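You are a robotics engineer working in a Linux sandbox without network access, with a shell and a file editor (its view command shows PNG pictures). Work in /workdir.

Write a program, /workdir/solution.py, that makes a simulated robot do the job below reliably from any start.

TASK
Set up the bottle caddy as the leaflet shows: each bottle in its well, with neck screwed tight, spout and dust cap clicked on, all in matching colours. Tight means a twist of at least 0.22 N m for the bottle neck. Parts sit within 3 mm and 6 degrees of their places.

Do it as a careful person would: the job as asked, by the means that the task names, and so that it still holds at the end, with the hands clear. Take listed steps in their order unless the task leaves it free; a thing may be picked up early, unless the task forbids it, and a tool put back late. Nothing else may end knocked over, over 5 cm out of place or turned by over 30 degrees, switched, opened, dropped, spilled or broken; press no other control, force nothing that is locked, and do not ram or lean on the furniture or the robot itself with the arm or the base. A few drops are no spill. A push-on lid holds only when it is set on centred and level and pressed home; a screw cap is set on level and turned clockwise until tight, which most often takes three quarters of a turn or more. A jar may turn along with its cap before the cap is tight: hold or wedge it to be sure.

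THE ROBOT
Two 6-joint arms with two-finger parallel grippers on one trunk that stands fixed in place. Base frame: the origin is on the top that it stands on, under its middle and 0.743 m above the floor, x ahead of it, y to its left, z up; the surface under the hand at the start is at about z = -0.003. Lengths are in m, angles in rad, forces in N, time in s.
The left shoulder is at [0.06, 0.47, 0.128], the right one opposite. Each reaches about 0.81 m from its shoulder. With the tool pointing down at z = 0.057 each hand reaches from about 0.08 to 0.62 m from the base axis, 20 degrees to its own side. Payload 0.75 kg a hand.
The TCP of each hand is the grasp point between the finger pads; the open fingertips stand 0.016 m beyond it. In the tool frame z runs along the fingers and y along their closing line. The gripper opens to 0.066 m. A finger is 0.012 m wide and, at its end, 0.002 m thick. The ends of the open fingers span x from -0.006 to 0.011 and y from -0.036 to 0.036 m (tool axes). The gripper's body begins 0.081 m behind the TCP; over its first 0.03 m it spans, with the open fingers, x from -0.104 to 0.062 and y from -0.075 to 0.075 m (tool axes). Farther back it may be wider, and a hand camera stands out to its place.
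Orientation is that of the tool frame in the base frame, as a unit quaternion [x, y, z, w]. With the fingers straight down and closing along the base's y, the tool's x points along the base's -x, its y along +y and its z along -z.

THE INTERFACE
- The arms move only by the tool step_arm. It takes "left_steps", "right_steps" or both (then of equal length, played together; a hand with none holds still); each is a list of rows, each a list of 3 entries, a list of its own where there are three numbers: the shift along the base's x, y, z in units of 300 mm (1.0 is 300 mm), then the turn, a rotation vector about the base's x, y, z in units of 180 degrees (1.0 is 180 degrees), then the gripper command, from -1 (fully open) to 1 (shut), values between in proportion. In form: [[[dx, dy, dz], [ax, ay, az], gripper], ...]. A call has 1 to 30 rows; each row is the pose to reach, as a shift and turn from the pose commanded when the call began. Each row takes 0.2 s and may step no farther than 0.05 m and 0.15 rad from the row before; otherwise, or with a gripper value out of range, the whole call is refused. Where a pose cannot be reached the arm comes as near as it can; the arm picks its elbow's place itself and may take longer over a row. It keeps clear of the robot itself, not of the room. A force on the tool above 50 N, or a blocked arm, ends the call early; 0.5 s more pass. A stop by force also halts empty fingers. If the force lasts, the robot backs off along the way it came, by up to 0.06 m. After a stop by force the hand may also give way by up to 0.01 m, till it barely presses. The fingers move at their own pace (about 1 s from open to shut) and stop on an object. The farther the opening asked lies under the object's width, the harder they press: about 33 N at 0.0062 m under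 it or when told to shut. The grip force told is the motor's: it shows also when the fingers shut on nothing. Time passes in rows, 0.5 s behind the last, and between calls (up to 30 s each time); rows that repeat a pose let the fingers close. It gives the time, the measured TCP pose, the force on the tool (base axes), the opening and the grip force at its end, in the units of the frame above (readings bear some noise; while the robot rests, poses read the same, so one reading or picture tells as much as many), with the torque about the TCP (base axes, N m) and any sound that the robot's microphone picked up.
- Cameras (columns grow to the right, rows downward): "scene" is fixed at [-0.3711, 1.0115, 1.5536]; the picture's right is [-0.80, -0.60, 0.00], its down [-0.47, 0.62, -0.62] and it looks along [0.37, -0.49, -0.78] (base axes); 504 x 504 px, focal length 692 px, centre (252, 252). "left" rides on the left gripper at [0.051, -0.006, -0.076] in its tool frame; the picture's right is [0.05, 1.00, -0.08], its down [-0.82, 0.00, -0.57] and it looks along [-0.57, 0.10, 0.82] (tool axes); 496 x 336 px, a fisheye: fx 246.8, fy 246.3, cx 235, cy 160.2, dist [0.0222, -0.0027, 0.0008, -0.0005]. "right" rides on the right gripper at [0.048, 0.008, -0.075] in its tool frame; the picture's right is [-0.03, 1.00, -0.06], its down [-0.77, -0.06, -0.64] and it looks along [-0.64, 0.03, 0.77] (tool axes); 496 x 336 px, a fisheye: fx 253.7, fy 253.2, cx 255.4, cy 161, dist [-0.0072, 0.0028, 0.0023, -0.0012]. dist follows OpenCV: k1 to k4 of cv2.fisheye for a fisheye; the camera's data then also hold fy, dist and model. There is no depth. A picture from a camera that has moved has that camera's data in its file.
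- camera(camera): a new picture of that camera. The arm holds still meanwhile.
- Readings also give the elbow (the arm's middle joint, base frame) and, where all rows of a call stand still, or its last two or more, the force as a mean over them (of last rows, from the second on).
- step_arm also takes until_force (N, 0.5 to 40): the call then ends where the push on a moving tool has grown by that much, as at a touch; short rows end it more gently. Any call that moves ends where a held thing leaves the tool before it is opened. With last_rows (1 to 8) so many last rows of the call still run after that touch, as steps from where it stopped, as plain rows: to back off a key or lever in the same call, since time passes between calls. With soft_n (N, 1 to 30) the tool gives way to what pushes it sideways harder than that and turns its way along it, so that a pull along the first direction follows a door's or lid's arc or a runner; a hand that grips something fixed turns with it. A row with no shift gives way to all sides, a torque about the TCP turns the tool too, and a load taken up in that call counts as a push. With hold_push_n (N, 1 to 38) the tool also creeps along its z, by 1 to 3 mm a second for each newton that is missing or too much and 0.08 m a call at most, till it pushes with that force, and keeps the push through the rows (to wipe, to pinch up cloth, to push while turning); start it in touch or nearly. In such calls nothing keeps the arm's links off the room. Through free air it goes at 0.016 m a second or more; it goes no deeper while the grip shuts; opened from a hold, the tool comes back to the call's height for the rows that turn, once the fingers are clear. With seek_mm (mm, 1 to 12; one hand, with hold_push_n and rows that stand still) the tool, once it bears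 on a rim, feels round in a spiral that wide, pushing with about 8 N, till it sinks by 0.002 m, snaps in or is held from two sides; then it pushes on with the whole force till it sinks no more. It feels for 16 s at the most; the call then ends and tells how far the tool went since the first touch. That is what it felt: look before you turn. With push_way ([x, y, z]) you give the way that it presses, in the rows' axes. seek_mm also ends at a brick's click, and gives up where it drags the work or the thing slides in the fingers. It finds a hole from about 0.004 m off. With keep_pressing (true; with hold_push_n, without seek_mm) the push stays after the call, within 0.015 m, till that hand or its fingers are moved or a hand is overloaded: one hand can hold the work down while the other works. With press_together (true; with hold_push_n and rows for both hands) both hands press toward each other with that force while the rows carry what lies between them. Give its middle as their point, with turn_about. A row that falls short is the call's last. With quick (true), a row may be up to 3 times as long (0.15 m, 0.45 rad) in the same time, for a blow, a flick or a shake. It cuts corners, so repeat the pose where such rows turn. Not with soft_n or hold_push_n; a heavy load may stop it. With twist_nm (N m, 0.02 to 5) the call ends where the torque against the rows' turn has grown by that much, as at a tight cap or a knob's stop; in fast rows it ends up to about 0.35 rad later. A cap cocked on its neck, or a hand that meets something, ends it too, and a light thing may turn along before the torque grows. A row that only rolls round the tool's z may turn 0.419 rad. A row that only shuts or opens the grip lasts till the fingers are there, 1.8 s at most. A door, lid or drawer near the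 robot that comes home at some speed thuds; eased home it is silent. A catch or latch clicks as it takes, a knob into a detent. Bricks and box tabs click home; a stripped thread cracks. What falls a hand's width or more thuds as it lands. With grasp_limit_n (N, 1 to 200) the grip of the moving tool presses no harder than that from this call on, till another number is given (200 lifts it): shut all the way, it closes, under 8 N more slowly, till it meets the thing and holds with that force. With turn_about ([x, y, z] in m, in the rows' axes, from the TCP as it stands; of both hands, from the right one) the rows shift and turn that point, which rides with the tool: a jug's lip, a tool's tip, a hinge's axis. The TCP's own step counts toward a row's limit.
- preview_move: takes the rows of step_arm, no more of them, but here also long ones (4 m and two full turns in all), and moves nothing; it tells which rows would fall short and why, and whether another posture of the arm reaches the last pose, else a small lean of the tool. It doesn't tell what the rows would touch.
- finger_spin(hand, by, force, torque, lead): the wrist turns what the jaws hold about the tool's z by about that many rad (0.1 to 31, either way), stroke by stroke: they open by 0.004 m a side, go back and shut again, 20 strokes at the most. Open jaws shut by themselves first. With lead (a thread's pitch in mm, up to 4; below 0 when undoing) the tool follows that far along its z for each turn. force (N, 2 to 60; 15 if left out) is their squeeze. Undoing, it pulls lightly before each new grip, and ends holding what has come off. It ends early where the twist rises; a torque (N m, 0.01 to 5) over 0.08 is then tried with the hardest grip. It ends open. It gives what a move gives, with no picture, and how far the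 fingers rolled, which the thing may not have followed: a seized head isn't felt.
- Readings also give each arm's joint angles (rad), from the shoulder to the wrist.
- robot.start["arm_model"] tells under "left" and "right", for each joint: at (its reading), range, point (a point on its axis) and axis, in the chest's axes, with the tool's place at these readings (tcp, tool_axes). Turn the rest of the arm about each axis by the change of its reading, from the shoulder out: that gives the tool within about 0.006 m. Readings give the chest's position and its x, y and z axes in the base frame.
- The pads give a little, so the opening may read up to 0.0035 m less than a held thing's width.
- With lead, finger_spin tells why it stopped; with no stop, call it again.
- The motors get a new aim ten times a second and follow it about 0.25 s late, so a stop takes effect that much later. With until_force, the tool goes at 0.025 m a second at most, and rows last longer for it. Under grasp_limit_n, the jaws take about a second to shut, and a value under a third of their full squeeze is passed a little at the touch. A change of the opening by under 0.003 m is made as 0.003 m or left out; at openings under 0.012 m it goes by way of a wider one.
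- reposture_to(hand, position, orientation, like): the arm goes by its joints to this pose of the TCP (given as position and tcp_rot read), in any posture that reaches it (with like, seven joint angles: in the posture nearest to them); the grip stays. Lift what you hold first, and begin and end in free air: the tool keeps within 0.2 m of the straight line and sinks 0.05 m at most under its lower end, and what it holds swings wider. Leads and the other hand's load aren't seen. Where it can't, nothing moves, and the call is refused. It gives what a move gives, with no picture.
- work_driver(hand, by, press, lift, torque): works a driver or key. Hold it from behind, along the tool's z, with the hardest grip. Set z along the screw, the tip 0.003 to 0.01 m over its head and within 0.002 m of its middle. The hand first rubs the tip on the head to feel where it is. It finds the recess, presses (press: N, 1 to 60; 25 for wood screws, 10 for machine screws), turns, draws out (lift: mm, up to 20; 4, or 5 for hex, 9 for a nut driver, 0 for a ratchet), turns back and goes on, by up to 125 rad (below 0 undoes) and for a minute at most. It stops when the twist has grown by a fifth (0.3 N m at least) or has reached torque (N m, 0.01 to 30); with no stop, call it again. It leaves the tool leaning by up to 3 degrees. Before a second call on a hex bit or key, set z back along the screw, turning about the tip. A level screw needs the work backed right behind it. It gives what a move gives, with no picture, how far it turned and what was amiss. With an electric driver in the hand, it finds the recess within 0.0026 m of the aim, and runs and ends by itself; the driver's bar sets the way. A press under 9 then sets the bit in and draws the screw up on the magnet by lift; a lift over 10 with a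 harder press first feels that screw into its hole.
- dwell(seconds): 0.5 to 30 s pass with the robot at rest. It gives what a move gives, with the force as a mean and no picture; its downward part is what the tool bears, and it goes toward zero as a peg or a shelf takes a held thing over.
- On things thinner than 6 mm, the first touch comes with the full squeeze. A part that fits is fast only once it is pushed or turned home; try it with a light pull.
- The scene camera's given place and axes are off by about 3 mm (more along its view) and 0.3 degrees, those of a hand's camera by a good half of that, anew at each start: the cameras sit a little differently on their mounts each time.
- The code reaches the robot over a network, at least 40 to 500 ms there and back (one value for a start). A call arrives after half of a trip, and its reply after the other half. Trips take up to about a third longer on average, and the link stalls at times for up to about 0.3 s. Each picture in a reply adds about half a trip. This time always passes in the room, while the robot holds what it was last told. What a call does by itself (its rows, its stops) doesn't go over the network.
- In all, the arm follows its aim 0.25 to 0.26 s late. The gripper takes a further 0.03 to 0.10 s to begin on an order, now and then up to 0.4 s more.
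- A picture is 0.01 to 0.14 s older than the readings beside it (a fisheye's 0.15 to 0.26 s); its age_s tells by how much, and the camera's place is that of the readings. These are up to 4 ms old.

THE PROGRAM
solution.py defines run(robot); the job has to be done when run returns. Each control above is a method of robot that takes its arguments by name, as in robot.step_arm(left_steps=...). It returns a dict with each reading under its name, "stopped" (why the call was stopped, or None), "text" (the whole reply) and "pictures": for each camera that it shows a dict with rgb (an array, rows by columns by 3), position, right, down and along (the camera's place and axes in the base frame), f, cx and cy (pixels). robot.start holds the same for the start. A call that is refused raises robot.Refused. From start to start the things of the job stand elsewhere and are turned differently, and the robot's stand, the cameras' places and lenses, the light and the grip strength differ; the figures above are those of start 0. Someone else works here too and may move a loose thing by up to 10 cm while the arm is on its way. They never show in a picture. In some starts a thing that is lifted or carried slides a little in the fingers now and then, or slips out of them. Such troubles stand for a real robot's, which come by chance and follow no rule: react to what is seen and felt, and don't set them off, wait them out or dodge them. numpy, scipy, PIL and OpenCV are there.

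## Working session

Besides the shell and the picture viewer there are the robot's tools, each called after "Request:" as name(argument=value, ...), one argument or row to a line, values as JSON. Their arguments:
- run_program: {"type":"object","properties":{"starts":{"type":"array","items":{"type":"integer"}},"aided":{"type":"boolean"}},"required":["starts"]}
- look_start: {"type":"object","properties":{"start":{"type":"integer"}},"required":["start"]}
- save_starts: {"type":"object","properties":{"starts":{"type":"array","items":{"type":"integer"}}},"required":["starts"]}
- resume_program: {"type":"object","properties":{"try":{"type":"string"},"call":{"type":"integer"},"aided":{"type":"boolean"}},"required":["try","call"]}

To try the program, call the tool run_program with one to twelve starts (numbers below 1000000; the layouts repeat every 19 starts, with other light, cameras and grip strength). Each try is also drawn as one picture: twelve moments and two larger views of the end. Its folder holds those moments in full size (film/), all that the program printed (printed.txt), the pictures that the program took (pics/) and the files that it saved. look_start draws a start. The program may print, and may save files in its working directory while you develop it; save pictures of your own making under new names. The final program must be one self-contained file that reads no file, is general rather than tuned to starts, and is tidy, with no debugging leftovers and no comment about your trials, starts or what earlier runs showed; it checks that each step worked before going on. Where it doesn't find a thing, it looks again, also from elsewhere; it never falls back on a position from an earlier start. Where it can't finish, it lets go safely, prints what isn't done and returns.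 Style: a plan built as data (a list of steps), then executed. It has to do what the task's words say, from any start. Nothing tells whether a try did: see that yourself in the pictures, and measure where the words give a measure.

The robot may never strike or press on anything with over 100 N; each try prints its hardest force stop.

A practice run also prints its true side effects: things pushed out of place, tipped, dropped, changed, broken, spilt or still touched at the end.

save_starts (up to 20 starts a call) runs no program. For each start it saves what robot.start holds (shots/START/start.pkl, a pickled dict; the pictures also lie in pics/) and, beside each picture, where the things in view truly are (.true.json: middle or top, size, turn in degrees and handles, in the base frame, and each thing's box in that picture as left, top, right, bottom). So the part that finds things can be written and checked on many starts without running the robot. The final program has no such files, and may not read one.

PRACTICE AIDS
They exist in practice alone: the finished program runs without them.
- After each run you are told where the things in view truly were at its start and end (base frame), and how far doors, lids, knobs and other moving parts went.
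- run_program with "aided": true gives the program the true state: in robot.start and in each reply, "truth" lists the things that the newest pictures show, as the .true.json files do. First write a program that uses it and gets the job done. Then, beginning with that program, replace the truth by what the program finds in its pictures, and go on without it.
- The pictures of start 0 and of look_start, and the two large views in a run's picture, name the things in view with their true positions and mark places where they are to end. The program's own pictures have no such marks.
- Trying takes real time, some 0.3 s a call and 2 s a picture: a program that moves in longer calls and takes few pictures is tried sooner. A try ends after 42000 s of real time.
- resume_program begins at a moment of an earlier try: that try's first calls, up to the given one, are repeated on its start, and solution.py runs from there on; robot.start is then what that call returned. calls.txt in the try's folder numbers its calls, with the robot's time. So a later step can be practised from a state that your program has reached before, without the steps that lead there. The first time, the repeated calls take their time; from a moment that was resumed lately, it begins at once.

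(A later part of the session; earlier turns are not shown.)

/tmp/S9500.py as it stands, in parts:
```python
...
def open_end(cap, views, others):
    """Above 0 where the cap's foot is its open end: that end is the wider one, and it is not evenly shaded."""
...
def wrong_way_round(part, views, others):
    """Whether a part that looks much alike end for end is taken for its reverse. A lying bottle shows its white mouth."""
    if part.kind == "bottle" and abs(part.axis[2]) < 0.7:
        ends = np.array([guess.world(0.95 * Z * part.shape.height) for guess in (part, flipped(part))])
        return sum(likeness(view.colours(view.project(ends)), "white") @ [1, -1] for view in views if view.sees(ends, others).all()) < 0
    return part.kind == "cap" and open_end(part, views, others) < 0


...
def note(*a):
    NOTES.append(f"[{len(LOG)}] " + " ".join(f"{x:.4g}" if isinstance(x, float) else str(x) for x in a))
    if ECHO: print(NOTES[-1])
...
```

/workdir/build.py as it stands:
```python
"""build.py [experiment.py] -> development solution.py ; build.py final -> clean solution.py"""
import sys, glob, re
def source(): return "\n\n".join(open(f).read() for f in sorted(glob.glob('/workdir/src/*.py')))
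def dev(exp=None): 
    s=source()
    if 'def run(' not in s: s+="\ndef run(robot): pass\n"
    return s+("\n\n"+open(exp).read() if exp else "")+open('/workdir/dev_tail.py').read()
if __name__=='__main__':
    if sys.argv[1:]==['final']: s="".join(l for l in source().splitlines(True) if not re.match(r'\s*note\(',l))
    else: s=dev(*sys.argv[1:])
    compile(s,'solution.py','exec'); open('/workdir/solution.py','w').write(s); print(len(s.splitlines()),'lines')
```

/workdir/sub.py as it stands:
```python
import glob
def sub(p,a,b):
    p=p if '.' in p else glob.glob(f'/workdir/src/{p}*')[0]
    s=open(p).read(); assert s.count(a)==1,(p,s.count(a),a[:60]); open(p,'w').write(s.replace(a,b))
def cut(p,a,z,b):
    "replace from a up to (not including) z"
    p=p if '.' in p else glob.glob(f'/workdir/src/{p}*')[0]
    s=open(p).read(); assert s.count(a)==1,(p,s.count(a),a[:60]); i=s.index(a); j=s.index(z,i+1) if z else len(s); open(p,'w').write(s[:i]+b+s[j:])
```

```bash
cd /workdir && cat src/55_parts.py src/57_room.py
```

```text
# ---------------------------------------------------------------- finding the parts

# How each kind of part can rest on a top: the angle of its axis from the vertical. The first is the usual one.
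RESTS = {"bottle": (0, 90), "jigger": (0, 88, 180), "neck": (0, 112, 90, 180), "spout": (90, 107, 71, 0), "cap": (91.5, 0, 180)}
PARTS = [(kind, colour) for kind in RESTS for colour in (["copper"] if kind == "jigger" else COLOURS)]
FOUND, PLAIN, SURE = 0.3, 0.38, 0.58  # the least scores of a thing that is there, that is in plain view, that is no other thing

# How sure a pose is, as fit takes it: of a thing just sighted, of a known one, and between the pads (in tool axes).
FLAT = [10, 10, 2, 0.5, 0.5, 30, 0]
STANDING, LYING, IN_CADDY = [5, 5, 3, 0.12, 0.12, 6, 0], [6, 6, 3, 2, 2, 15, 0], [4, 4, 2, 0.1, 0.1, 2, 0]
IN_HAND, SLID, SWUNG = [1.5, 0.4, 1.5, 0.6, 4, 0.6, 0], [3, 0.4, 3, 0.6, 2, 0.6, 0], [6, 0.4, 6, 0.6, 12, 0.6, 0]
RELEASED = [2, 9, 2, 4, 2, 2, 0]


def nearest(views, point, others, count):
    """The views that show the point from nearest by."""
    return sorted((v for v in views if v.sees(point[None], others)[0]), key=lambda v: length(v.eye - point))[:count]


def resting(part, tilt, yaw, spot):
    """The part as it rests on a top, with its middle above the spot."""
    part = part.at(turn(Z, yaw) @ turn(Y, tilt * DEG))
    low = np.append(part.centre[:2], part.bottom)
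    return part.at(shift(spot - low) @ part.pose)


def coloured_middle(part):
    heights = part.shape.pieces[part.shape.coloured][..., 2]
    return Z * (heights.min() + heights.max()) / 2


def flipped(part):
    """The part end for end, with its coloured pieces where they were."""
    return part.at(part.pose @ shift(2 * coloured_middle(part) * part.size) @ turn(Y, np.pi))


def patches(view, colour):
    """The ray to the middle and the solid angle of each patch of a colour in the picture."""
    if colour not in view.patches:
        like = likeness(cv2.GaussianBlur(view.rgb, (0, 0), 0.8) * view.arm.balance, colour) * view.clear_mask()
        found = []
        for level in (0.42, 0.56, 0.7):
            mask = cv2.morphologyEx((like > level).astype(np.uint8), cv2.MORPH_OPEN, np.ones((3, 3)))
            _, _, stats, middles = cv2.connectedComponentsWithStats(cv2.morphologyEx(mask, cv2.MORPH_CLOSE, np.ones((7, 7))))
            found.append(np.column_stack([middles, stats[:, 4] / view.focal.prod()])[1:])
        view.patches[colour] = np.vstack(found)
    return view.rays(view.patches[colour][:, :2]), view.patches[colour][:, 2]


def sightings(part, views, others, count):
    """Level shifts that take the resting part to where most pictures show a patch of its colour and size."""
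    sections = part.shape.pieces[part.shape.coloured].reshape(-1, 6)
    radii, heights = breadth(sections, COMPASS[::6]).max(1) * part.size, sections[:, 2]
    middle, area = part.world(Z * np.average(heights, weights=radii)), 2 * radii.mean() * np.ptp(heights) * part.size
    spots, sources = [], []
    for k, view in enumerate(views):
        rays, angles = patches(view, part.colour)
        distance = (middle[2] - view.eye[2]) / rays[:, 2].clip(None, -0.01)
        points, share = view.eye + rays * distance[:, None], angles * distance ** 2 / area
        good = (distance < 0.6) & (share > 0.15) & (share < 2.6) & view.sees(points, others, 0)
        spots += list((points + unit(rays * [1, 1, 0]) * 0.02 * (part.kind == "bottle"))[good])
        sources += [k] * good.sum()
    spots, sources, found = np.reshape(spots, (-1, 3)), np.array(sources), []
    while len(spots) and len(found) < count:
        near = np.exp(-(length(spots[:, None] - spots) / (0.4 * part.reach + 3 * MM)) ** 2)
        near = near[sum(near[sources == k].max(0) for k in set(sources)).argmax()]
        found.append(np.average(spots, 0, near) - middle)
        spots, sources = spots[near < 0.05], sources[near < 0.05]
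    return found


def colour_share(part, views, others):
    """How much of the part's coloured surface shows its colour."""
    shares = [0.0]
    for edges in (outline(part, view, others) for view in views):
        inside = (edges.pixels - 3 * edges.normals)[edges.coloured]
        shares += list(likeness(edges.view.colours(inside), part.colour) > 0.25) if len(inside) else []
    return np.mean(shares)


def open_end(cap, views, others):
    """Above 0 where the cap's foot is its open end: that end is the wider one, and it is not evenly shaded."""
    scores = [fit(guess, views, others, LYING, (3, 2, 1))[1] for guess in (cap, flipped(cap))]
    disc, vote = np.kron([[1.5], [3.1], [4.6]], COMPASS[::2]) * MM, 2 * (scores[0] - scores[1])
    for view, (height, sign) in itertools.product(views, [(0, 1), (cap.shape.height, -1)]):
        end = cap.world(Z * height)
        if sign * unit(end - view.eye) @ cap.axis > 0.4 and length(end - view.eye) < 0.17 and view.sees(end[None], others)[0]:
            dark, light = np.percentile(view.colours(view.project(cap.world(Z * height + disc))).max(1), [12, 88])
            vote += sign * (0.72 - dark / (light + 1e-6)) / len(views)
    return vote


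def wrong_way_round(part, views, others):
    """Whether a part that looks much alike end for end is taken for its reverse. A lying bottle shows its white mouth."""
    if part.kind == "bottle" and abs(part.axis[2]) < 0.7:
        ends = np.array([guess.world(0.95 * Z * part.shape.height) for guess in (part, flipped(part))])
        return sum(likeness(view.colours(view.project(ends)), "white") @ [1, -1] for view in views if view.sees(ends, others).all()) < 0
    return part.kind == "cap" and open_end(part, views, others) < 0


def find_held(part, view, others, match):
    """The part between the pads, and its score. If that falls short of the last match, it may have slid down or even swung."""
    held, axes, pivot = part.at(part.pose), view.tool[:3, :3], view.tool @ shift(np.array([3, 0, 10]) * MM)
    if part.kind == "cap":
        held.shape = squashed(part.shape, np.clip(1 - view.width / (CARRYING["cap"].width * MM * part.size), 0, 0.4))

    def search(guesses, spread):
        rough = [fit(held.at(guess), [view], others, spread, (6, 3, 1), axes) for guess in guesses]
        fine = [fit(guess, [view], others, spread, (3, 2, 1, 0.6), axes) for guess in leading(rough, 4)]
        return best_of((thing, share * (thing.shape.distance(thing.local(pivot[None, :3, 3]))[0] < 4 * MM)) for thing, share in fine)

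    found, score = fit(held, [view], others, IN_HAND, (4, 2, 1, 0.6), axes)
    if score < max(0.85 * match, SURE):
        slid = search(shift(np.outer([0.08, 0.16, 0.24, 0.32, 0.4], -Z * part.reach)) @ part.pose, SLID)
        note("    slid?", score, slid[1], match)
        found, score = slid if slid[1] > max(score + 0.15, 0.8 * match) else (found, score)
    if score < 0.55 * match:
        swings = pivot @ turn(Y, np.arange(-4, 5) * 6 * MM / part.reach) @ inverse(pivot)
        slides = shift(np.mgrid[-2:3, :1, -1:4].reshape(3, -1).T @ axes.T * (2 * MM + 0.1 * part.reach))
        swung = search(np.concatenate([slides, *shift(np.outer([-0.2, 0, 0.2], Z * part.reach))[:, None] @ swings]) @ part.pose, SWUNG)
        note("    swung?", score, swung[1], match)
        found, score = swung if swung[1] > max(score + 0.2, 0.7 * match) else (found, score)
    return found, score
# ---------------------------------------------------------------- the room

CELL = 3 * MM
GRID = np.dstack(np.meshgrid(np.arange(-0.2, 0.85, CELL), np.arange(-0.75, 0.75, CELL), -5 * MM)).astype(np.float32)


def fixture(kind, pieces, place=np.eye(4), colour="beech"):
    return Thing(kind, colour, place, shape=Shape(pieces, step=15))


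POLE = fixture("pole", lathe((-10, 57), (50, 57), (100, 32), (110, 20), (900, 20)))
ARM_BASE = block(160, 110, 0, 6, x=-48) + block(60, 55, 0, 80, x=-110) + lathe((0, 106), (24, 106), (24, 86), (100, 86), (175, 72))
ARM_GUARD = [[section(-10, 78, 26, 19), section(73, 87, 26, 19)]]  # the robot keeps its hands out of this round a base

# Ever wider searches for a part: the score it needs, at how many places, and in how many ways of resting.
Search = namedtuple("Search", "least count rests")
SEARCHES = [Search(SURE, 3, 1), Search(0.45, 9, 1), Search(FOUND, 6, None)]
PLATE = 15 * MM  # about how much higher a part lies on a rack or the caddy


def top_view(views):
    """The table's top, as the median of the pictures at each point of GRID."""
    points, layers = GRID.reshape(-1, 3), []
    for view in views:
        pixels = view.project(points).astype(np.float32).reshape(GRID.shape[:2] + (2,))
        seen = (cv2.remap(view.clear_mask(), pixels, None, cv2.INTER_NEAREST) > 0) & (length(GRID - view.eye) < 0.6)
        layers.append(np.where(seen[..., None], view.colours(pixels), np.inf).astype(np.float32))
    layers = np.sort(layers, axis=0)
    middle = np.take_along_axis(layers, np.isfinite(layers).sum(0)[None] // 2, 0)[0]
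    return np.where(np.isfinite(middle), middle, 0)


def find_oblong(picture, allowed, sizes, angles):
    """Pose and half sides of the rectangle whose four sides show best in the allowed part of the top view."""
    smooth = np.log(cv2.GaussianBlur(picture, (0, 0), 0.8) + 20)
    down, across = np.gradient(smooth, axis=(0, 1))
    best = (-1,)
    for angle in angles:
        axes = turn(Z, angle)[:2, :2].T
        contrast = [np.tanh(length(across * way[0] + down * way[1]) / 0.14) * allowed for way in axes]
        for half in sizes:
            score, span = allowed * 1.0, int(length(half) / CELL) + 2
            for k, side in itertools.product((0, 1), (-1, 1)):
                ends = (side * half[k] * axes[k] + np.outer([-0.9, 0.9], half[1 - k] * axes[1 - k])) / CELL + span
                line = cv2.line(np.zeros((2 * span + 1,) * 2, np.float32), *ends.round().astype(int).tolist(), 1)
                score *= cv2.filter2D(contrast[k].astype(np.float32), -1, line / line.sum()).clip(0.02) ** (k + 1)
            if score.max() > best[0]:
                best = score.max(), shift(GRID.reshape(-1, 3)[score.argmax()]) @ turn(Z, angle), half
    return best[1:]


def paper_edge(place, views, sideways):
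    """At which of these places along its foot the upright white sheet ends."""
    spots = carry(place, (np.outer(sideways, Y)[:, None] + np.outer(np.arange(10, 110, 5), Z * MM)).reshape(-1, 3))
    seen = np.array([view.sees(spots) & (length(view.eye - spots) < 0.5) for view in views])
    white = np.array([likeness(view.colours(view.project(spots)), "white") for view in views])
    share = np.divide(*[np.reshape(tally, (len(views), len(sideways), -1)).sum((0, 2)) for tally in (white * seen, seen + 1e-9)])
    return sideways[2 + np.argmax(share[:-4] - np.maximum.accumulate(share[::-1])[::-1][4:])]


def find_leaflet(points, views):
    """The leaflet is the leaning plane that holds most of the points seen."""
    points = points[(points[:, 2] > 0.01) & (length(points - [0.55, 0, 0.12]) < 0.45)]
    trios = np.random.default_rng(0).choice(points, (300, 3))
    normals = unit(np.cross(trios[:, 1] - trios[:, 0], trios[:, 2] - trios[:, 0]))
    on = (np.abs(normals @ points.T - dot(normals, trios[:, 0])[:, None]) < 2 * MM) & (np.abs(normals[:, :1]) > 0.5)
    points = points[on[on.sum(1).argmax()]]
    normal = np.linalg.eigh(np.cov(points.T))[1][:, 0]
    across = unit(np.cross(Z, normal * np.sign(normal[0])))
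    place = frame(np.cross(normal * np.sign(normal[0]), across), across, points.mean(0))
    low, high = np.percentile(carry(inverse(place), points[points[:, 2] > CLUTTER.height]), [0.5, 99.5], axis=0)
    foot = -(place[2, 3] + 5 * MM) / place[2, 2]
    right, left = [paper_edge(place @ shift(Z * foot), views, y + way * np.arange(-5, 45) * MM) for y, way in ((low[1], -1), (high[1], 1))]
    sheet = block(1, (left - right) / 2 / MM + 2, 0, (high[2] - foot) / MM + 18)
    note("leaflet", (low[1] - right) / MM, (left - high[1]) / MM, (left - right) / MM)
    return fixture("leaflet", sheet, place @ shift([MM, (left + right) / 2, foot]), "white")


def balance_white(arm, leaflet, views):
    spots = np.random.default_rng(0).uniform(-0.9, 0.9, (300, 3)) * [0, leaflet.shape.radius, leaflet.height / 2]
    spots = leaflet.world(spots + Z * leaflet.height / 2)
    paper = np.vstack([v.colours(v.project(spots))[v.sees(spots)] for v in views if v.arm is arm and leaflet.local(v.eye)[0] < -0.1])
    arm.balance = arm.balance / np.median(paper / (paper.mean(1, keepdims=True) + 1e-6), axis=0).astype(np.float32)


class Room:
    """The furniture and the parts, as the pictures show them."""

    def __init__(self, arms, views):
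        self.leaflet = find_leaflet(calibrate(arms, views), views)
        for arm in arms:
            balance_white(arm, self.leaflet, views)
        picture = top_view(views)
        self.caddy = self.find_caddy(picture, views, 14)
        self.find_furniture(picture, arms)
        self.parts = {key: Thing(*key, shift(0.3 * X), self.caddy.size) for key in PARTS}
        self.lost, self.fitted = list(self.parts.values()), []  # fitted are the parts on their seats
        self.racks, self.setbacks, self.blanks = [], Counter(), []  # blanks are where a part was looked for in vain
        self.find_lost(views, SEARCHES[:1])
        self.find_level()
        self.racks = [self.find_rack(kind, side, picture, views) for kind, side in (("peg rack", 1), ("socket rack", -1))]
        self.lost += [part for part in self.loose() if self.over_plate(part.world(coloured_middle(part)))]
        self.find_lost(views, SEARCHES)
        self.wells = self.read_labels(views)
        note(setattr(self, "picture", picture.clip(0, 255).astype("u1")), self.table.axis, self.wells)

    def find_caddy(self, picture, views, askew):
        middle = (np.abs(GRID[..., :2] - [0.29, 0]) < [0.16, 0.34]).all(-1)
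        plate = breadth(SHAPES["caddy"].pieces[0, 0], np.array([X, Y]))
        place, half = find_oblong(picture, middle, np.outer(np.arange(0.9, 1.11, 0.025), plate), (np.arange(-askew, askew + 1, 2) - 90) * DEG)
        caddy, score = fit(Thing("caddy", "walnut", place, half[0] / plate[0]), views, [self.leaflet],
                           [9, 9, 6, 0.1, 0.1, 3, 3], (8, 5, 3, 2, 1))
        note("caddy", caddy.pose[:3, 3], gap(caddy.pose, turn(Z, -np.pi / 2))[1] / DEG, caddy.size, score)
        if score < FOUND:
            raise Setback("the caddy is not in the pictures")
        return caddy

    def find_furniture(self, picture, arms):
        yaw = np.arctan2(self.caddy.pose[1, 1], self.caddy.pose[0, 1])
        place = find_oblong(picture, picture.any(2), [np.array([0.4, 0.6])], yaw + np.arange(-4, 4.1, 0.5) * DEG)[0]
        place[2, 3] = self.caddy.pose[2, 3]
        self.table = fixture("table", block(400, 600, -100, 0), place)
        stand = block(75, self.leaflet.shape.radius / MM, 0, 3, x=75)
        self.fixtures = [self.leaflet, fixture("stand", stand, frame(Z, self.leaflet.pose[:3, 1], self.leaflet.pose[:3, 3])),
                         fixture("wall", block(900, 100, 0, 900, y=-695), place), POLE,
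                         fixture("counter", block(900, 100, 0, 225, y=705) + block(200, 100, 0, 380, x=-300, y=790), place),
                         fixture("shelf", block(100, 900, 0, 250, x=530), place)]
        self.fixtures += [fixture("base", ARM_BASE, shift(arm.shoulder * [1, 1, 0])) for arm in arms]
        self.guards = [fixture("guard", ARM_GUARD, shift(arm.shoulder * [1, 1, 0])) for arm in arms]

    def find_part(self, part, views, search):
        """The best match for the part, and its score."""
        found, best, others = None, 0.0, self.others(part)
        for tilt, lift in itertools.product(RESTS[part.kind][:search.rests], (PLATE, 0)):
            base = resting(part, tilt, 0, self.on_table(0.3 * X) + Z * lift)
            lying = 0 < tilt < 180
            yaws = np.arange(0, 360, 45) if lying else np.arange(0, 90, 30 if part.kind == "bottle" else 90)
            for move in sightings(base, views, others, search.count):
                middle = move + base.world(coloured_middle(part))
                if best > SURE or lift and not self.over_plate(middle):
                    continue
                close, spread = nearest(views, middle, others, 7), [15, 15, 8, 4, 4, 40, 0] if lying else FLAT
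                places = shift(self.on_table(middle) + Z * lift) @ turn(Z, yaws * DEG) @ shift(move - middle * [1, 1, 0] - Z * base.bottom)
                rough = [fit(part.at(place @ base.pose), close[:4], others, spread, (3 + part.reach / MM / 6, 5, 3)) for place in places]
                guess, score = best_of(fit(guess, close, others, spread, (5, 4, 3, 1)) for guess in leading(rough, 3))
                score *= colour_share(guess, close, others) * self.credit(guess.centre, others)
                note("      ", part, lift, guess.centre, len(close), score)
                found, best = best_of([(found, best), (guess, score)])
        if found and wrong_way_round(found, nearest(views, found.centre, others, 7), others):
            found = flipped(found)
        return found, best

    def credit(self, point, others):
        """0 where no part can be, and under 1 where a close look has found nothing before."""
        on_top = self.table.shape.distance(self.table.local(self.on_table(point))[None])[0] < 0.015
        free = clearance(point[None], np.zeros(1), others) > 0
        return on_top * free * 0.75 ** sum(length(point - blank) < 0.02 for blank in self.blanks)

    def find_lost(self, views, searches):
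        for search in searches:
            for part in list(self.lost):
                found, score = self.find_part(part, views, search)
                note("found", part, score, found and found.centre, found and found.axis)
                if score > search.least:
                    part.pose = found.pose
                    self.lost.remove(part)

    def confirm(self, guess, views, others):
        """A part as the views show it near this guess, and the score of that."""
        close = nearest(views, guess.centre, others, 5)
        found, score = fit(guess, close, others, [8, 8, 8, 6, 6, 15, 0], (10, 5, 2, 1))
        return found, score * colour_share(found, close, others)

    def relocate(self, part, views):
        """Finds the part where it was, on its seat or anywhere on the table, or else counts it as lost."""
        others = self.others(part)
        tries = [self.confirm(guess, views, others) for guess in (part, part.at(self.seat(part)))]
        if best_of(tries)[1] < SURE:
            tries.append(self.find_part(part, views, SEARCHES[-1]._replace(count=3)))
        found, score = best_of(tries)
        note("relocate", part, [round(float(s), 2) for _, s in tries], part.centre, found.centre, found.axis, [snap(found, v, others) for v in views[:3]])
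        self.lost = [other for other in self.lost if other is not part]
        if score > FOUND:
            part.pose = found.pose
        else:
            self.lost.append(part)
            self.blanks.append(part.centre)

    def move_caddy(self, place):
        for thing in [*self.fitted, self.caddy]:
            thing.pose = place @ inverse(self.caddy.pose) @ thing.pose

    def follow_caddy(self, views):
        """Keeps track of the caddy, which creeps as it is worked on and may have been pushed."""
        others, spread = self.others(self.caddy), [4, 4, 0, 0, 0, 2, 0]
        found, score = fit(self.caddy, views, others, spread, (9, 5, 2, 1))
        if score < 0.45:
            pushes = np.array(list(itertools.product([-0.012, 0, 0.012], [-0.024, -0.012, 0, 0.012, 0.024], [0], [0], [0], [-0.09, 0, 0.09])))
            rough = [fit(self.caddy.at(place), views, others, spread, (9, 5)) for place in nudged(self.caddy.pose, pushes)]
            pushed = best_of(fit(guess, views, others, spread, (5, 3, 2, 1)) for guess in leading(rough, 4))
            note("    pushed?", score, pushed[1])
            found, score = pushed if pushed[1] > max(score + 0.12, PLAIN) else (found, score)
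        note("    caddy", round(score, 2), ((found.centre - self.caddy.centre) / MM).round(1), gap(found.pose, turn(Z, -np.pi / 2))[1][2] / DEG)
        if score > FOUND:
            self.move_caddy(found.pose)

    def renew(self, views):
        """Finds the caddy and the loose parts anew."""
        guesses = [self.caddy]
        with suppress(Setback):
            guesses.append(self.caddy.at(self.find_caddy(top_view(views), views, 44).pose))
        self.move_caddy(best_of(fit(guess, views, self.others(self.caddy), FLAT) for guess in guesses)[0].pose)
        self.lost += [part for part in self.loose() if self.confirm(part, views, self.others(part))[1] < FOUND]
        self.find_lost(views, SEARCHES)

    def missing(self, view):
        """The loose parts that this view should show plainly, and doesn't."""
        near = [part for part in self.loose() if part is not view.load and length(part.centre - view.eye) < 0.25 + 4 * part.reach]
        return [part for part in near if view.sees(part.spheres()[:, :3], self.others(part)).all()
                and colour_share(part, [view], self.others(part)) < 0.4 and self.confirm(part, [view], self.others(part))[1] < 0.12]

    def find_level(self):
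        """The table's top is where the caddy and the standing parts have their feet."""
        feet = np.array([t.pose[:3, 3] for t in [self.caddy, *self.parts.values()] if t.axis[2] > 0.9])
        plane = solve(lambda x: feet[:, :2] @ x[:2, None] + x[2] - feet[:, 2:], Z * feet[0], [0.01] * 3, [9 * MM, 2 * MM], MM)
        middle = self.table.centre[:2]
        self.table.pose = frame(np.append(-plane[:2], 1), self.table.pose[:3, 1], np.append(middle, middle @ plane[:2] + plane[2]))

    def find_rack(self, kind, side, picture, views):
        allowed = clearance(GRID[:, :, None] + Z * 9 * MM, np.zeros(1), self.others()) > 7 * MM
        allowed &= (GRID[..., 1] * side > 0) & (np.abs(self.table.local(GRID)[..., :2]) < [0.39, 0.59]).all(-1)
        plate = breadth(SHAPES[kind].pieces[0, 0], np.array([X, Y])) * self.caddy.size
        places = [find_oblong(picture, allowed, [plate], angles)[0] for angles in np.arange(0, 180, 3).reshape(6, -1) * DEG]
        for _ in range(4):
            racks = [Thing(kind, "beech", pose(p[:3, :3], self.on_table(p[:3, 3])), self.caddy.size) for p in places]
            rack, score = best_of(fit(rack, nearest(views, rack.centre, [], 7), self.others(), FLAT, (9, 5, 2)) for rack in racks)
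            note(kind, score, rack.centre)
            places = nudged(rack.pose, np.vstack([np.zeros(6), np.kron([[1], [-1]], np.diag([0.012, 0.01, 0, 0, 0, 0.1])[[0, 1, 5]])]))
        return rack

    def read_labels(self, views):
        """Where along the caddy each colour's well is, by the labels on their fronts."""
        front = np.array([[x, -34.6, z] for x in np.arange(-24, 25, 3) for z in (21, 25, 29, 33)])
        match = np.zeros((4, 4))
        for view, k in itertools.product(views, range(4)):
            spots = self.caddy.world((front + X * WELLS[k]) * MM)
            seen = view.sees(spots, self.others(self.caddy)) & (unit(spots - view.eye) @ self.caddy.pose[:3, 1] > 0.2)
            match[k] += [likeness(view.colours(view.project(spots)), colour) @ seen for colour in COLOURS]
        note(match.round())
        return {COLOURS[c]: WELLS[k] for k, c in zip(*linear_sum_assignment(-match))}

    def over_plate(self, point):
        return any(thing.lies_under(point) for thing in [self.caddy, *self.racks])

    def on_table(self, points):
        return self.table.world(self.table.local(points) * [1, 1, 0])

    def seat(self, part):
        """The pose in which the part is to end."""
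        place = [self.wells.get(part.colour, RING), BEHIND_LABEL, WELL_FLOOR + SEATS[part.kind].height]
        return self.caddy.pose @ shift(np.multiply(place, MM * self.caddy.size))

    def base(self, part):
        """What the part goes onto, as one thing, and all else that may hide it."""
        if part.kind not in BASES:
            return self.caddy.at(self.caddy.pose), self.others(self.caddy)
        below = [other for other in self.fitted if other.colour == part.colour and other is not part]
        place = self.seat(self.parts["bottle", part.colour])
        return Thing("bottle", part.colour, place, part.size, BASES[part.kind]), self.others(*below)

    def demand(self, part, score):
        """The score to ask of a part; it sinks with each setback, as some parts show poorly in any picture."""
        return FOUND / 2 + (score - FOUND / 2) / (1 + self.setbacks[part])

    def count_fitted(self, part, on_seat):
        self.fitted = [other for other in self.fitted if other is not part] + [part] * on_seat

    def loose(self):
        return [part for part in self.parts.values() if part not in self.fitted + self.lost]

    def obstacles(self, part):
        return [self.table, *self.guards, *self.others(part)]

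    def others(self, *left_out):
        """All that is known to stand on the table or round it, but for these things."""
        return [t for t in [self.caddy, *self.fixtures, *self.racks, *self.parts.values()] if t not in [*left_out, *self.lost]]
```

```bash
cd /workdir && cat src/60_hands.py src/65_grips.py
```

```text
# ---------------------------------------------------------------- moving and looking

# Hand poses for the left arm, mirrored for the right one: x, y, z, yaw and pitch in degrees.
HOME = (0.36, 0.40, 0.28, 0, 0)
SURVEY = [(0.43, 0.27, 0.31, 70, 40), (0.38, 0.26, 0.31, 85, 20), (0.33, 0.38, 0.28, 110, -20), (0.12, 0.07, 0.29, 0, 10),
          (0.15, 0.11, 0.30, 0, -20), (0.18, 0.08, 0.24, 10, -20), (0.48, 0.15, 0.25, 0, -20), (0.14, 0.19, 0.28, -150, 40),
          (0.23, 0.15, 0.32, -150, 40), (0.48, 0.08, 0.28, -170, 40), (0.48, 0.18, 0.27, -140, 40),
          (0.48, 0.32, 0.29, -180, 40), (0.45, 0.46, 0.31, -90, 30), (0.43, 0.10, 0.24, -70, -30), (0.39, 0.36, 0.26, -40, -10)]

# The space in which a loose part may stand, and what the arms keep out of till they have seen the room.
CLUTTER = fixture("clutter", block(900, 900, -100, 120))
UNSEEN = [CLUTTER, fixture("wall", block(900, 100, 0, 900, y=-650)), fixture("counter", block(900, 200, 0, 225, y=760)),
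          fixture("leaflet", block(10, 330, 0, 340), shift([0.43, 0.03, 0]) @ turn(Y, 30 * DEG)), POLE]


def stance(arm, x, y, z, yaw, pitch):
    return shift([x, y * arm.sign, z]) @ turn(Z, yaw * arm.sign * DEG) @ turn(Y, np.pi + pitch * DEG)


class Hands:
    """Both arms, and the model of the room that they move in. One arm works while the other waits at HOME."""

    def __init__(self, robot):
        self.link = Link(robot)
        self.arms = [Arm(self.link, "left"), Arm(self.link, "right")]
        self.room, self.busy = None, self.arms[1]
        for arm in self.arms:
            arm.start_anew()

    def space(self, arm, *more):
        """A function that tells how much room the arm and its load have at any joint angles."""
        things = [*self.room.obstacles(arm.load), *more] if self.room else UNSEEN
        loads = [arm.load.at(arm.hold).spheres() + [0, 0, 0, 0.03 * arm.has_slipped]] if arm.load else []
        return lambda q: clearance(*arm.bulk(q, max(arm.width, arm.opening), *loads), things)

    def aloft(self, arm, q):
        """Joint angles near these at which the arm is above all loose parts."""
        lifts, swings = np.meshgrid(np.arange(0, 0.26, 0.02), np.arange(0, 0.8, 0.05))
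        tries = arm.joints_for(arm.within_reach(shift(lifts[..., None] * Z) @ arm.tool(q))) - swings[..., None] * np.eye(6)[1]
        cost = lifts + 0.6 * swings + 9 * (0.02 - self.space(arm, CLUTTER)(tries)).clip(0) + 9 * (arm.leeway(tries) < 0)
        return tries.reshape(-1, 6)[cost.argmin()]

    def travel(self, arm, tool):
        """Takes the arm up, and over the loose parts to above a pose."""
        goal = arm.joints_for(arm.within_reach(tool))
        if self.busy is not arm:
            self.travel(self.busy, stance(self.busy, *HOME))
            self.busy = arm
        start = self.aloft(arm, arm.meant)
        arm.glide([*arm.route(arm.meant, start, self.space(arm)),
                   *arm.route(start, self.aloft(arm, goal), self.space(arm, CLUTTER))])

    def reach(self, arm, tool):
        arm.glide(arm.route(arm.meant, arm.joints_for(arm.within_reach(tool)), self.space(arm)))

    def look(self, arm):
        view = View(arm, self.link("camera", camera=arm.side)["pictures"][arm.side])
        if arm.load:
            arm.load.pose = view.tool @ arm.hold
        return view

    def survey(self):
        """Looks over the whole table, and makes or renews the model of it."""
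        views = []
        for arm, place in itertools.product(self.arms, SURVEY + [HOME]):
            arm.opening = arm.opening if arm.load else FULL_OPENING
            self.travel(arm, stance(arm, *place))
            views.append(self.look(arm))
        note(setattr(self, "overview", views))
        if self.room:
            self.room.renew(views)
        else:
            self.room = Room(self.arms, views)

    def look_round(self, point, others):
        """Views of a point from up to three sides."""
        sides = turn(Z, np.arange(0, 360, 20) * DEG)[:, None] @ turn(Y, np.array([160, 180, 200, 225]) * DEG)
        tools, options, views = shift(point) @ sides.reshape(-1, 4, 4) @ shift([0.035, 0, -0.18]), [], []
        for arm in (arm for arm in self.arms if not arm.load):
            arm.opening, q = FULL_OPENING, arm.joints_for(tools)
            for tool in tools[(arm.leeway(q) > 0.03) & (self.space(arm, CLUTTER)(q) > 0.02)]:
                eye = carry(tool, arm.mount[:3, 3])
                hidden = any(thing.entry(eye, unit(point - eye)[None]).min() < length(point - eye) - 0.02 for thing in others)
                options.append((arm, tool, eye, hidden))

        def worth(arm, _, eye, hidden):
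            return min([0.14] + [length(eye - view.eye) for view in views]) - 0.03 * (arm is not self.busy) - hidden

        for _ in range(min(3, len(options))):
            arm, tool, *_ = max(options, key=lambda option: worth(*option))
            self.travel(arm, tool)
            views.append(self.look(arm))
        return views

    def locate(self, part):
        """Looks for the part round where it was last known to be. Returns the views."""
        over_caddy = self.room.caddy.lies_under(part.centre)
        point = np.append(part.centre[:2], min(part.centre[2], self.room.seat(part)[2, 3] if over_caddy else 0.03))
        views = self.look_round(point, self.room.others(part))
        self.room.relocate(part, views)
        return views

    def come_over(self, arm, tool):
        """Takes the arm to above a pose, and makes sure from there that nothing has been moved."""
        self.travel(arm, tool)
        view = self.look(arm)
        if clearance(self.room.on_table(tool[None, :3, 3]), np.zeros(1), [self.room.caddy]) < 0.02:
            self.room.follow_caddy([view])
        for part in self.room.missing(view):
            before = part.centre
            self.locate(part)
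            if part in self.room.lost or length(part.centre - before) > 8 * MM:
                raise (Setback if part in self.room.lost else Surprise)(f"the {part} has been moved")
            self.travel(arm, tool)
# ---------------------------------------------------------------- choosing grips

# How the fingers meet a part: the height on its axis, where that point lies along the tool's x and z, the part's width
# there and the opening (all mm); the squeeze in N; and how unsuited some leans of the tool are at the part's seat.
# A lean is the angle between tool and part in degrees, above 0 where the camera is on the side of the part's top.
Grip = namedtuple("Grip", "height x z width opening squeeze leans")
ANY_LEAN, STEEP = {-90: 14, -45: 4, 0: 0, 45: 0.5, 60: 2, 90: 11}, {-45: 30, -15: 2, 0: 0, 15: 2, 30: 7, 60: 30}
CARRYING = {"bottle": Grip(70, 3, 6, 47.7, 64, 200, {-90: 9, -45: 2.5, 0: 0, 8: 1, 20: 5.5, 35: 6, 50: 4, 90: 9}),
            "neck": Grip(9, 2, 10, 47.3, 66, 15, {-90: 20, -45: 3, -5: 0, 5: 1, 20: 30, 50: 30, 65: 12, 90: 20}),
            "spout": Grip(17.5, 3, 8, 23.6, 37, 15, ANY_LEAN),
            "cap": Grip(20, 3, 11.5, 15.3, 29, 2.2, {-90: 16, -45: 6, 0: 2, 15: 1.5, 25: 4, 37: 3, 45: 0, 53: 0, 68: 3, 90: 12}),
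            "jigger": Grip(84, 3, 6, 41, 56, 15, {-90: 20, -45: 4, -10: 0, 5: 1, 30: 6, 90: 20})}
FASTENING = {"neck": Grip(11, 1, 10, 47.3, 66, 27, {-30: 30, 0: 0, 30: 30}),
             "spout": Grip(30, 3, 13, 9.8, 20, 10, STEEP),  # round the tube, with the fingertips over the collar
             "cap": Grip(39, 3, 16, 0, 13, 10, STEEP)}  # shut, just over its top
LEANS = np.arange(-135, 136, 7.5)
Choice = namedtuple("Choice", "cost arm place tool opening")  # tool is given in the frame of the part at its place
RELAY_COST, TOO_AWKWARD = 5.0, 40.0


def endwise(hold):
    """Whether the fingers meet the part at its two ends."""
    return abs(hold[1, 2]) > 0.7


def levelled(part):
    """A round part's pose, turned about its axis so that its y axis is level."""
    if part.kind == "bottle" or abs(part.axis[2]) > 0.98:
        return part.pose
    return frame(part.axis, np.cross(Z, part.axis), part.pose[:3, 3])


def awkwardness(arm, tools, opening, things, rise):
    """How near the arm comes to its limits and to things at each tool pose, behind it and above it."""
    cost = np.full(tools.shape[:-2], np.inf)
    able = (tools[..., 2, 2] < 0.05) & (np.abs(tools[..., 2, 1]) < 0.3)
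    able[able] = arm.leeway(arm.joints_for(tools[able])) > 0
    tools = tools[able]
    ways = np.stack([tools, tools @ shift(-Z * rise / 2), tools @ shift(-Z * rise),
                     shift(Z * rise / 2) @ tools, shift(Z * rise) @ tools], 1)
    q = arm.joints_for(arm.within_reach(ways))
    short = length((arm.within_reach(ways) - ways)[..., :3, 3]) @ [1 / MM, 0.1 / MM, 0.03 / MM, 0.1 / MM, 0.03 / MM]
    gaps = clearances(*arm.bulk(q, opening), things).min(1)
    gaps += [5 * MM * (thing.kind in ("table", "stand")) for thing in things]
    cost[able] = (np.exp((0.08 - arm.leeway(q).min(1)).clip(None, 1) / 0.06) + np.exp((5 * MM - gaps) / (3.5 * MM)).sum(-1)
                  + short ** 2 + 6 * np.ptp(q, axis=1).max(-1) ** 2 + (tools[:, 2, 1] / 0.08) ** 2 + 0.1 * q[:, 0, 3] ** 2
                  + 6 * (0.75 - q[:, 0, 2]).clip(0))
    for shunned in arm.shunned:
        cost[able] += 7 * np.exp(-np.square((tools - shunned) * [2, 2, 2, 10]).sum((1, 2)))
    return cost


class Approach:
    """The ways for a hand to meet a part."""

    def __init__(self, room, arms, part, grip):
        self.room, self.arms, self.part, self.grip = room, arms, part, grip
        self.things = room.obstacles(part)
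        self.spins = turn(Z, np.arange(0, 360, 90 if part.kind == "bottle" else 15) * DEG)
        self.holds = shift(np.array([grip.x, 0, grip.z]) * MM) @ turn(Y, np.pi - LEANS * DEG) @ shift(-Z * grip.height * MM * part.size)

    def opening(self, hold):
        return min(FULL_OPENING, self.part.height + 14 * MM) if endwise(hold) else self.grip.opening * MM

    def costs(self, arm, places, holds, rise=0.06):
        """The cost of each place of the part, hold (its pose in the tool frame) and turn about its axis."""
        tools = np.asarray(places)[:, None, None] @ self.spins @ inverse(holds)[:, None]
        return awkwardness(arm, tools, self.opening(holds[0]), self.things, rise)

    def fitting(self, arm, holds, rise=None):
        leans = np.arctan2(holds[:, 0, 2], -holds[:, 2, 2]) / DEG
        unsuited = np.interp(leans, *zip(*self.grip.leans.items()))
        return self.costs(arm, [self.room.seat(self.part)], holds, rise or (SEATS[self.part.kind].depth + 15) * MM) + unsuited[:, None]

    def best(self, arm, places, holds, costs):
        place, hold, spin = np.unravel_index(costs.argmin(), costs.shape)
        return Choice(costs.min(), arm, places[place], self.spins[spin] @ inverse(holds[hold]), self.opening(holds[hold]))

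    def cheapest(self, choices):
        choice = min(choices, key=lambda choice: choice.cost)
        note("    choice", self.part, [round(float(c.cost), 1) for c in choices], choice.arm.side, round(np.arctan2(choice.tool[2, 0], -choice.tool[2, 2]) / DEG))
        if choice.cost > TOO_AWKWARD * (1 + self.room.setbacks[self.part] / 2):
            raise Setback(f"there is no room to handle the {self.part}")
        return choice

    def pressing(self):
        seat = [self.room.seat(self.part)]
        return self.cheapest([self.best(arm, seat, self.holds, self.fitting(arm, self.holds, 0.035)) for arm in self.arms])

    def turning(self):
        """Where a hand is to begin its clockwise strokes, and through what angle they can go."""
        seat, found = [self.room.seat(self.part)], []
        for arm in self.arms:
            costs = self.fitting(arm, self.holds, 0.005)
            roll = arm.joints_for(seat[0] @ self.spins @ inverse(self.holds)[:, None])[..., 5]
            worst = np.maximum(costs, self.fitting(arm, self.holds, 0.05))
            for steps in range(1, 16):
                worst = np.maximum(worst, np.where(np.roll(roll, steps, -1) > roll, np.roll(costs, steps, -1), np.inf))
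                found.append((self.best(arm, seat, self.holds, worst + 50 / steps), steps * 15 * DEG))
        choice, arc = min(found, key=lambda pair: pair[0].cost)
        return self.cheapest([choice]), arc


class Transfer(Approach):
    """The ways to get a part to its seat: in one grip, or setting it down on the table and taking it anew."""

    def __init__(self, room, arms, part):
        super().__init__(room, arms, part, CARRYING[part.kind])

    @cached_property
    def spots(self):
        """The most open spots on the table."""
        spots, grid = [], self.room.on_table(np.mgrid[0.05:0.55:0.02, -0.5:0.5:0.02, 0:1].reshape(3, -1).T)
        free = clearance(grid[:, None] + np.outer([0.01, 0.1], Z), np.zeros(2), self.things[1:], 0.09) - self.part.reach / 2
        for _ in range(14):
            spots.append(grid[(free - 0.06 * np.abs(grid[:, 1])).argmax()])
            free[length(grid - spots[-1]) < 0.08] = -1
        return spots

    def places(self, tilt):
        yaws = range(0, 360, 30) if tilt else range(0, 90, 30 if self.part.kind == "bottle" else 90)
        return [resting(self.part, tilt, yaw * DEG, spot).pose for spot in self.spots for yaw in yaws]

    @cached_property
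    def relays(self):
        """Places where the part can rest, with the cost of going on from each."""
        rests = [tilt for tilt in RESTS[self.part.kind] if tilt < 180]
        present = min(rests, key=lambda tilt: abs(np.cos(tilt * DEG) - self.part.axis[2]))
        places = [place for tilt in sorted({rests[0], present}) for place in self.places(tilt)]
        handling = np.array([self.costs(arm, places, self.holds).min(-1) for arm in self.arms])
        onward = (handling + [self.fitting(arm, self.holds).min(-1) for arm in self.arms]).min((0, 2))
        again = (handling + (handling + onward[:, None]).min(1, keepdims=True)).min((0, 2)) + RELAY_COST
        return places, np.minimum(onward, again) + RELAY_COST

    def relaying(self, arm, holds):
        return self.costs(arm, self.relays[0], holds) + self.relays[1][:, None, None]

    def takings(self, way, holds):
        """Each arm's best hold to take the part in, if it is then to go on in this way."""
        here = [levelled(self.part)]
        return [self.best(arm, here, holds, self.costs(arm, here, holds) + way(arm, holds).min((0, 2))[:, None]) for arm in self.arms]

    def taking(self):
        choices = self.takings(self.fitting, self.holds)
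        if min(choice.cost for choice in choices) > 1.6 * RELAY_COST:
            choices += self.takings(self.relaying, self.holds)
        if min(choice.cost for choice in choices) > 3 * RELAY_COST and self.part.height < FULL_OPENING - 6 * MM:
            ends = shift((np.outer([0, 3.5, 7], X) + Z * self.grip.z) * MM) @ turn(X, [[np.pi / 2], [-np.pi / 2]])
            choices += self.takings(self.relaying, ends.reshape(-1, 4, 4) @ shift(-Z * self.part.height / 2))
        return self.cheapest(choices)

    def setting_down(self, arm, *choices):
        """Where the arm is to set the part down: where it rests well or, failing that, as it hangs in the hand."""
        hold, places = arm.hold[None], self.places(np.arccos(-arm.hold[2, 2].clip(-1, 1)) / DEG)
        choices += (self.best(arm, self.relays[0], hold, self.relaying(arm, hold)),
                    self.best(arm, self.relays[0], hold, self.costs(arm, self.relays[0], hold) + 0.6 * TOO_AWKWARD),
                    self.best(arm, places, hold, self.costs(arm, places, hold) / 10 + 0.9 * TOO_AWKWARD))
        return self.cheapest(choices)

    def leaving(self, arm):
        """Where the arm is to put the part as it now holds it."""
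        choice = self.best(arm, [self.room.seat(self.part)], arm.hold[None], self.fitting(arm, arm.hold[None]))
        return choice if choice.cost < 1.6 * RELAY_COST else self.setting_down(arm, choice)
```

```bash
cd /workdir && cp -r src /tmp/src031 && cat > /tmp/e.py <<'EOF'
from sub import *
sub('55','def wrong_way_round(part, views, others):','def wrong_way_round(part, views, others, margin=0.0):')
sub('55','open_end(part, views, others) < 0','open_end(part, views, others) < -margin')
sub('55','''            vote += sign * (0.72 - dark / (light + 1e-6)) / len(views)
''','''            vote += sign * (0.72 - dark / (light + 1e-6)) / len(views)
    note("    open end", cap, round(vote, 2))
''')
sub('70','wrong_way_round(part, views, others):','wrong_way_round(part, views, others, 0.05):')
EOF
PYTHONPATH=. python3 /tmp/e.py && python3 build.py && (timeout 500 ./py exp/dry.py 20 22 2>&1 | tail -20)
```

```text
2007 lines
```

```bash
cd /workdir && cat exp/dry.py; ls /tmp/r*.pkl; cat build.py; cat dev_tail.py
```

```text
from dv import *
S.ECHO=False; S.DRY=True; S.JOINT_DROOP*=0; S.JOINT_PLAY*=0
S.fit=lambda t,*a,**k:(t.at(t.pose),.9); S.Room.missing=lambda s,v:[]; S.colour_share=lambda *a:1.; S.snap=lambda *a:''; S.wrong_way_round=lambda *a:False
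class Dry:
    class Refused(Exception): pass
    def __init__(s,n):
        s.start=readlog(f'007_start{n}' if n<10 else f'029_start{n}')[0]; s.start.pop('truth',0); s.r=dict(s.start,text=''); l=Link(s); s.a={k:Arm(l,k) for k in('left','right')}; l.reading=s.r; s.t=0; s.turned={}; s.h=None; s.calls=0; s.pics=0
    def put(s,k,T):
        a=s.a[k]; s.r[k+'_position']=T[:3,3]; s.r[k+'_tcp_rot']=Rotation.from_matrix(T[:3,:3]).as_quat(); s.r[k+'_joint angles']=np.insert(a.joints_for(T)*[-a.sign,1,1,-a.sign,1,-a.sign],2,0)
    def reposture_to(s,hand,position,orientation,like): s.t+=1; s.put(hand,pose(Rotation.from_quat(orientation).as_matrix(),position)); return {**s.r,'stopped':None,'text':''}
    def step_arm(s,**kw):
        text=''; s.calls+=1; S.LOG.append(0)
        for k,a in s.a.items():
            if k+'_steps' not in kw: continue
            R=kw[k+'_steps']; assert 0<len(R)<=30; P=np.array([[0,0,0]]+[r[0] for r in R])*.3; Q=Rotation.from_rotvec(np.array([[0,0,0]]+[r[1] for r in R])*np.pi)
            assert length(np.diff(P,axis=0)).max()<.05 and (Q[1:]*Q[:-1].inv()).magnitude().max()<.15,'row too long'
            m,w,g=R[-1]; s.t+=len(R)*.2+.9; T=a.read_pose(); T=pose(turn(w,np.pi)[:3,:3]@T[:3,:3],T[:3,3]+np.array(m)*.3); s.put(k,T); wd=(1-g)*.033; s.r[k+'_moment']=np.zeros(3)
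            if g==1:
                p=s.part; wd=CARRYING[p.kind].width*MM*p.size; s.r[k+'_force']=np.zeros(3)
                if p in s.h.room.fitted:
                    if p.kind=='neck':
                        s.turned[p]=s.turned.get(p,0)+(-w[2]*np.pi+.3)%(2*np.pi)-.3; s.r[k+'_moment']=-T[:3,2]*(.1+.4*(s.turned[p]>9.6))
                    elif m[2]<0: text='snap'
            s.r[k+'_gripper_width']=wd
        return {**s.r,'stopped':None,'text':text}
    def camera(s,camera):
        s.t+=.5; s.pics+=1; a=s.a[camera]; C=a.read_pose()@a.told_mount
        return {'text':'','pictures':{camera:{**s.start['pictures'][camera],'position':C[:3,3],'right':C[:3,0],'down':C[:3,1],'along':C[:3,2]}}}
def dry(n,hook=None):
    r=Dry(n); S.NOTES.clear(); S.LOG.clear(); h=r.h=Job(r); t=time.time()
    for a in h.arms: h.travel(a,stance(a,*HOME))
    h.room=pickle.load(open(f'/tmp/r{n}.pkl','rb'))[2]
    if hook: hook(h)
    for name in ('clear','insert','tighten','click'):
        def f(part,g=getattr(h,name)): r.part=part; return g(part)
        setattr(h,name,f)
    try: u=execute(h,PLAN); h.withdraw()
    finally: open(f'/tmp/dry{n}.txt','w').write('\n'.join(S.NOTES))
    print(n,'undone',len(u),'sim',round(r.t),'cpu',round(time.time()-t),'calls',r.calls,'pics',r.pics,'takes',sum('took' in x for x in S.NOTES),flush=True); return h
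if __name__=='__main__':
    for n in map(int,sys.argv[1:]): dry(n)
/tmp/r0.pkl
/tmp/r1.pkl
/tmp/r2.pkl
/tmp/r20.pkl
/tmp/r21.pkl
/tmp/r22.pkl
/tmp/r24.pkl
/tmp/r26.pkl
/tmp/r27.pkl
/tmp/r29.pkl
/tmp/r3.pkl
/tmp/r30.pkl
/tmp/r4.pkl
/tmp/r5.pkl
/tmp/r6.pkl
/tmp/r7.pkl
/tmp/r8.pkl
/tmp/r9.pkl
"""build.py [experiment.py] -> development solution.py ; build.py final -> clean solution.py"""
import sys, glob, re
def source(): return "\n\n".join(open(f).read() for f in sorted(glob.glob('/workdir/src/*.py')))
def dev(exp=None): 
    s=source()
    if 'def run(' not in s: s+="\ndef run(robot): pass\n"
    return s+("\n\n"+open(exp).read() if exp else "")+open('/workdir/dev_tail.py').read()
if __name__=='__main__':
    if sys.argv[1:]==['final']: s="".join(l for l in source().splitlines(True) if not re.match(r'\s*note\(',l))
    else: s=dev(*sys.argv[1:])
    compile(s,'solution.py','exec'); open('/workdir/solution.py','w').write(s); print(len(s.splitlines()),'lines')


# ---- development only
import pickle, time, traceback
np.set_printoptions(precision=4, suppress=True, linewidth=200)
LOG, NOTES = [], []
def note(*a):
    NOTES.append(f"[{len(LOG)}] " + " ".join(f"{x:.4g}" if isinstance(x, float) else str(x) for x in a))
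    if ECHO: print(NOTES[-1])
ECHO = DRY = False
SNAPS = []
def snap(t, v, others, n=256):
    r = min(t.reach * 1.3 * v.focal[0] / length(t.centre - v.eye), 168); s = n / 2 / r; c = v.project(t.centre)
    if r == 168: c = np.array([np.clip(c[0], 168, 328), 168]) if t.kind != "caddy" else np.array([250, 168])
    im = cv2.warpAffine((255 * (v.rgb / 255) ** .8).astype("u1"), np.array([[s, 0, n / 2 - s * c[0]], [0, s, n / 2 - s * c[1]]]), (n, n), flags=cv2.INTER_CUBIC)
    e = outline(t, v, others)
    for p, k in zip(e.pixels, e.coloured): cv2.circle(im, tuple((((p - c) * s + n / 2) * 8).round().astype(int).tolist()), 5, (0, 0, 255) if k else (255, 0, 255), -1, cv2.LINE_AA, 3)
    cv2.putText(im, f"{len(SNAPS)} [{len(LOG)}] {t.kind}", (2, 12), 0, .42, (0, 255, 255)); SNAPS.append(cv2.imencode(".jpg", im, [1, 92])[1]); return f"#{len(SNAPS) - 1}"
def checkpoint(h):
    if DRY: return
    robot, h.link.robot = h.link.robot, None
    class P(pickle.Pickler):
        def persistent_id(s, o):
            if isinstance(o, type) and globals().get(o.__name__) is o and o.__module__ == Link.__module__: return o.__name__
            if isinstance(o, np.ndarray) and o.dtype == np.uint8 and o.ndim == 3: return cv2.imencode(".jpg", o, [1, 95])[1].tobytes()
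            if isinstance(o, Shape): return next((("shape", k) for k, v in SHAPES.items() if v is o), None)
    with open(f"state_{len(LOG)}.pkl", "wb") as f: P(f).dump(h)
    h.link.robot = robot; h.overview = None; return f"checkpoint {len(LOG)}"
def restore(data, robot=None):
    import io
    class U(pickle.Unpickler):
        def persistent_load(s, p): return globals()[p] if isinstance(p, str) else SHAPES[p[1]] if isinstance(p, tuple) else cv2.imdecode(np.frombuffer(p, "u1"), 1)
    h = U(io.BytesIO(data)).load()
    if not hasattr(h.room, "guards"):
        h.room.guards = [fixture("guard", ARM_GUARD, shift(a.shoulder * [1, 1, 0])) for a in h.arms]; h.room.blanks = []
    if not hasattr(h.link, "clicked"):
        h.link.clicked, h.link.workpiece, h.room.setbacks, h.room.misses = set(getattr(h.room, "fastened", [])), None, Counter(), Counter()
    for a in h.arms: a.span = getattr(a, "span", 0.0)
    if robot: h.link.robot = robot; h.link.reading = robot.start if "left_position" in robot.start else h.link.reading
    return h
def truly(h, part):
    if "truth" not in h.link.reading: return ""
    c = (part.at(h.busy.pose @ h.busy.hold) if h.busy.load is part else part).centre; h.look(h.busy)
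    return [(t["name"].split()[-1], (np.array(t["centre"]) * 1e3).round().astype(int).tolist(), t["tilt"]) for t in h.link.reading["truth"] if length(np.array(t["centre"])[:2] - c[:2]) < 0.03], (c / MM).round(1)
def extra(o):
    return [l for l in o["text"].split("\n") if not l.startswith(("left_", "right_", "chest", "clock", "taken")) and "allow a turn" not in l]
class Recorder:
    def __init__(s, robot):
        s.robot, s.start, s.Refused = robot, robot.start, robot.Refused
    def __getattr__(s, name):
        def call(**kw):
            try: o = getattr(s.robot, name)(**kw)
            except s.Refused as e:
                LOG.append((name, kw, str(e), time.time())); raise
            LOG.append((name, kw, {**o, "pictures": {c: {k: v for k, v in p.items() if k != "rgb"} for c, p in o["pictures"].items()}}, time.time()))
            e = [l for l in extra(o) if "so far" not in l]
            if e: note("   robot:", name, e)
            return o
        return call
_run = globals().get("experiment") or run
def run(robot):
    t = time.time(); c = time.process_time()
    try: _run(Recorder(robot))
    except Exception:
        note(traceback.format_exc()); print(traceback.format_exc()[-600:])
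    finally:
        note("real", time.time() - t, "cpu", time.process_time() - c)
        pickle.dump((robot.start, LOG), open("log.pkl", "wb")); pickle.dump(SNAPS, open("snaps.pkl", "wb")); open("notes.txt", "w").write("\n".join(NOTES) + "\n")
```

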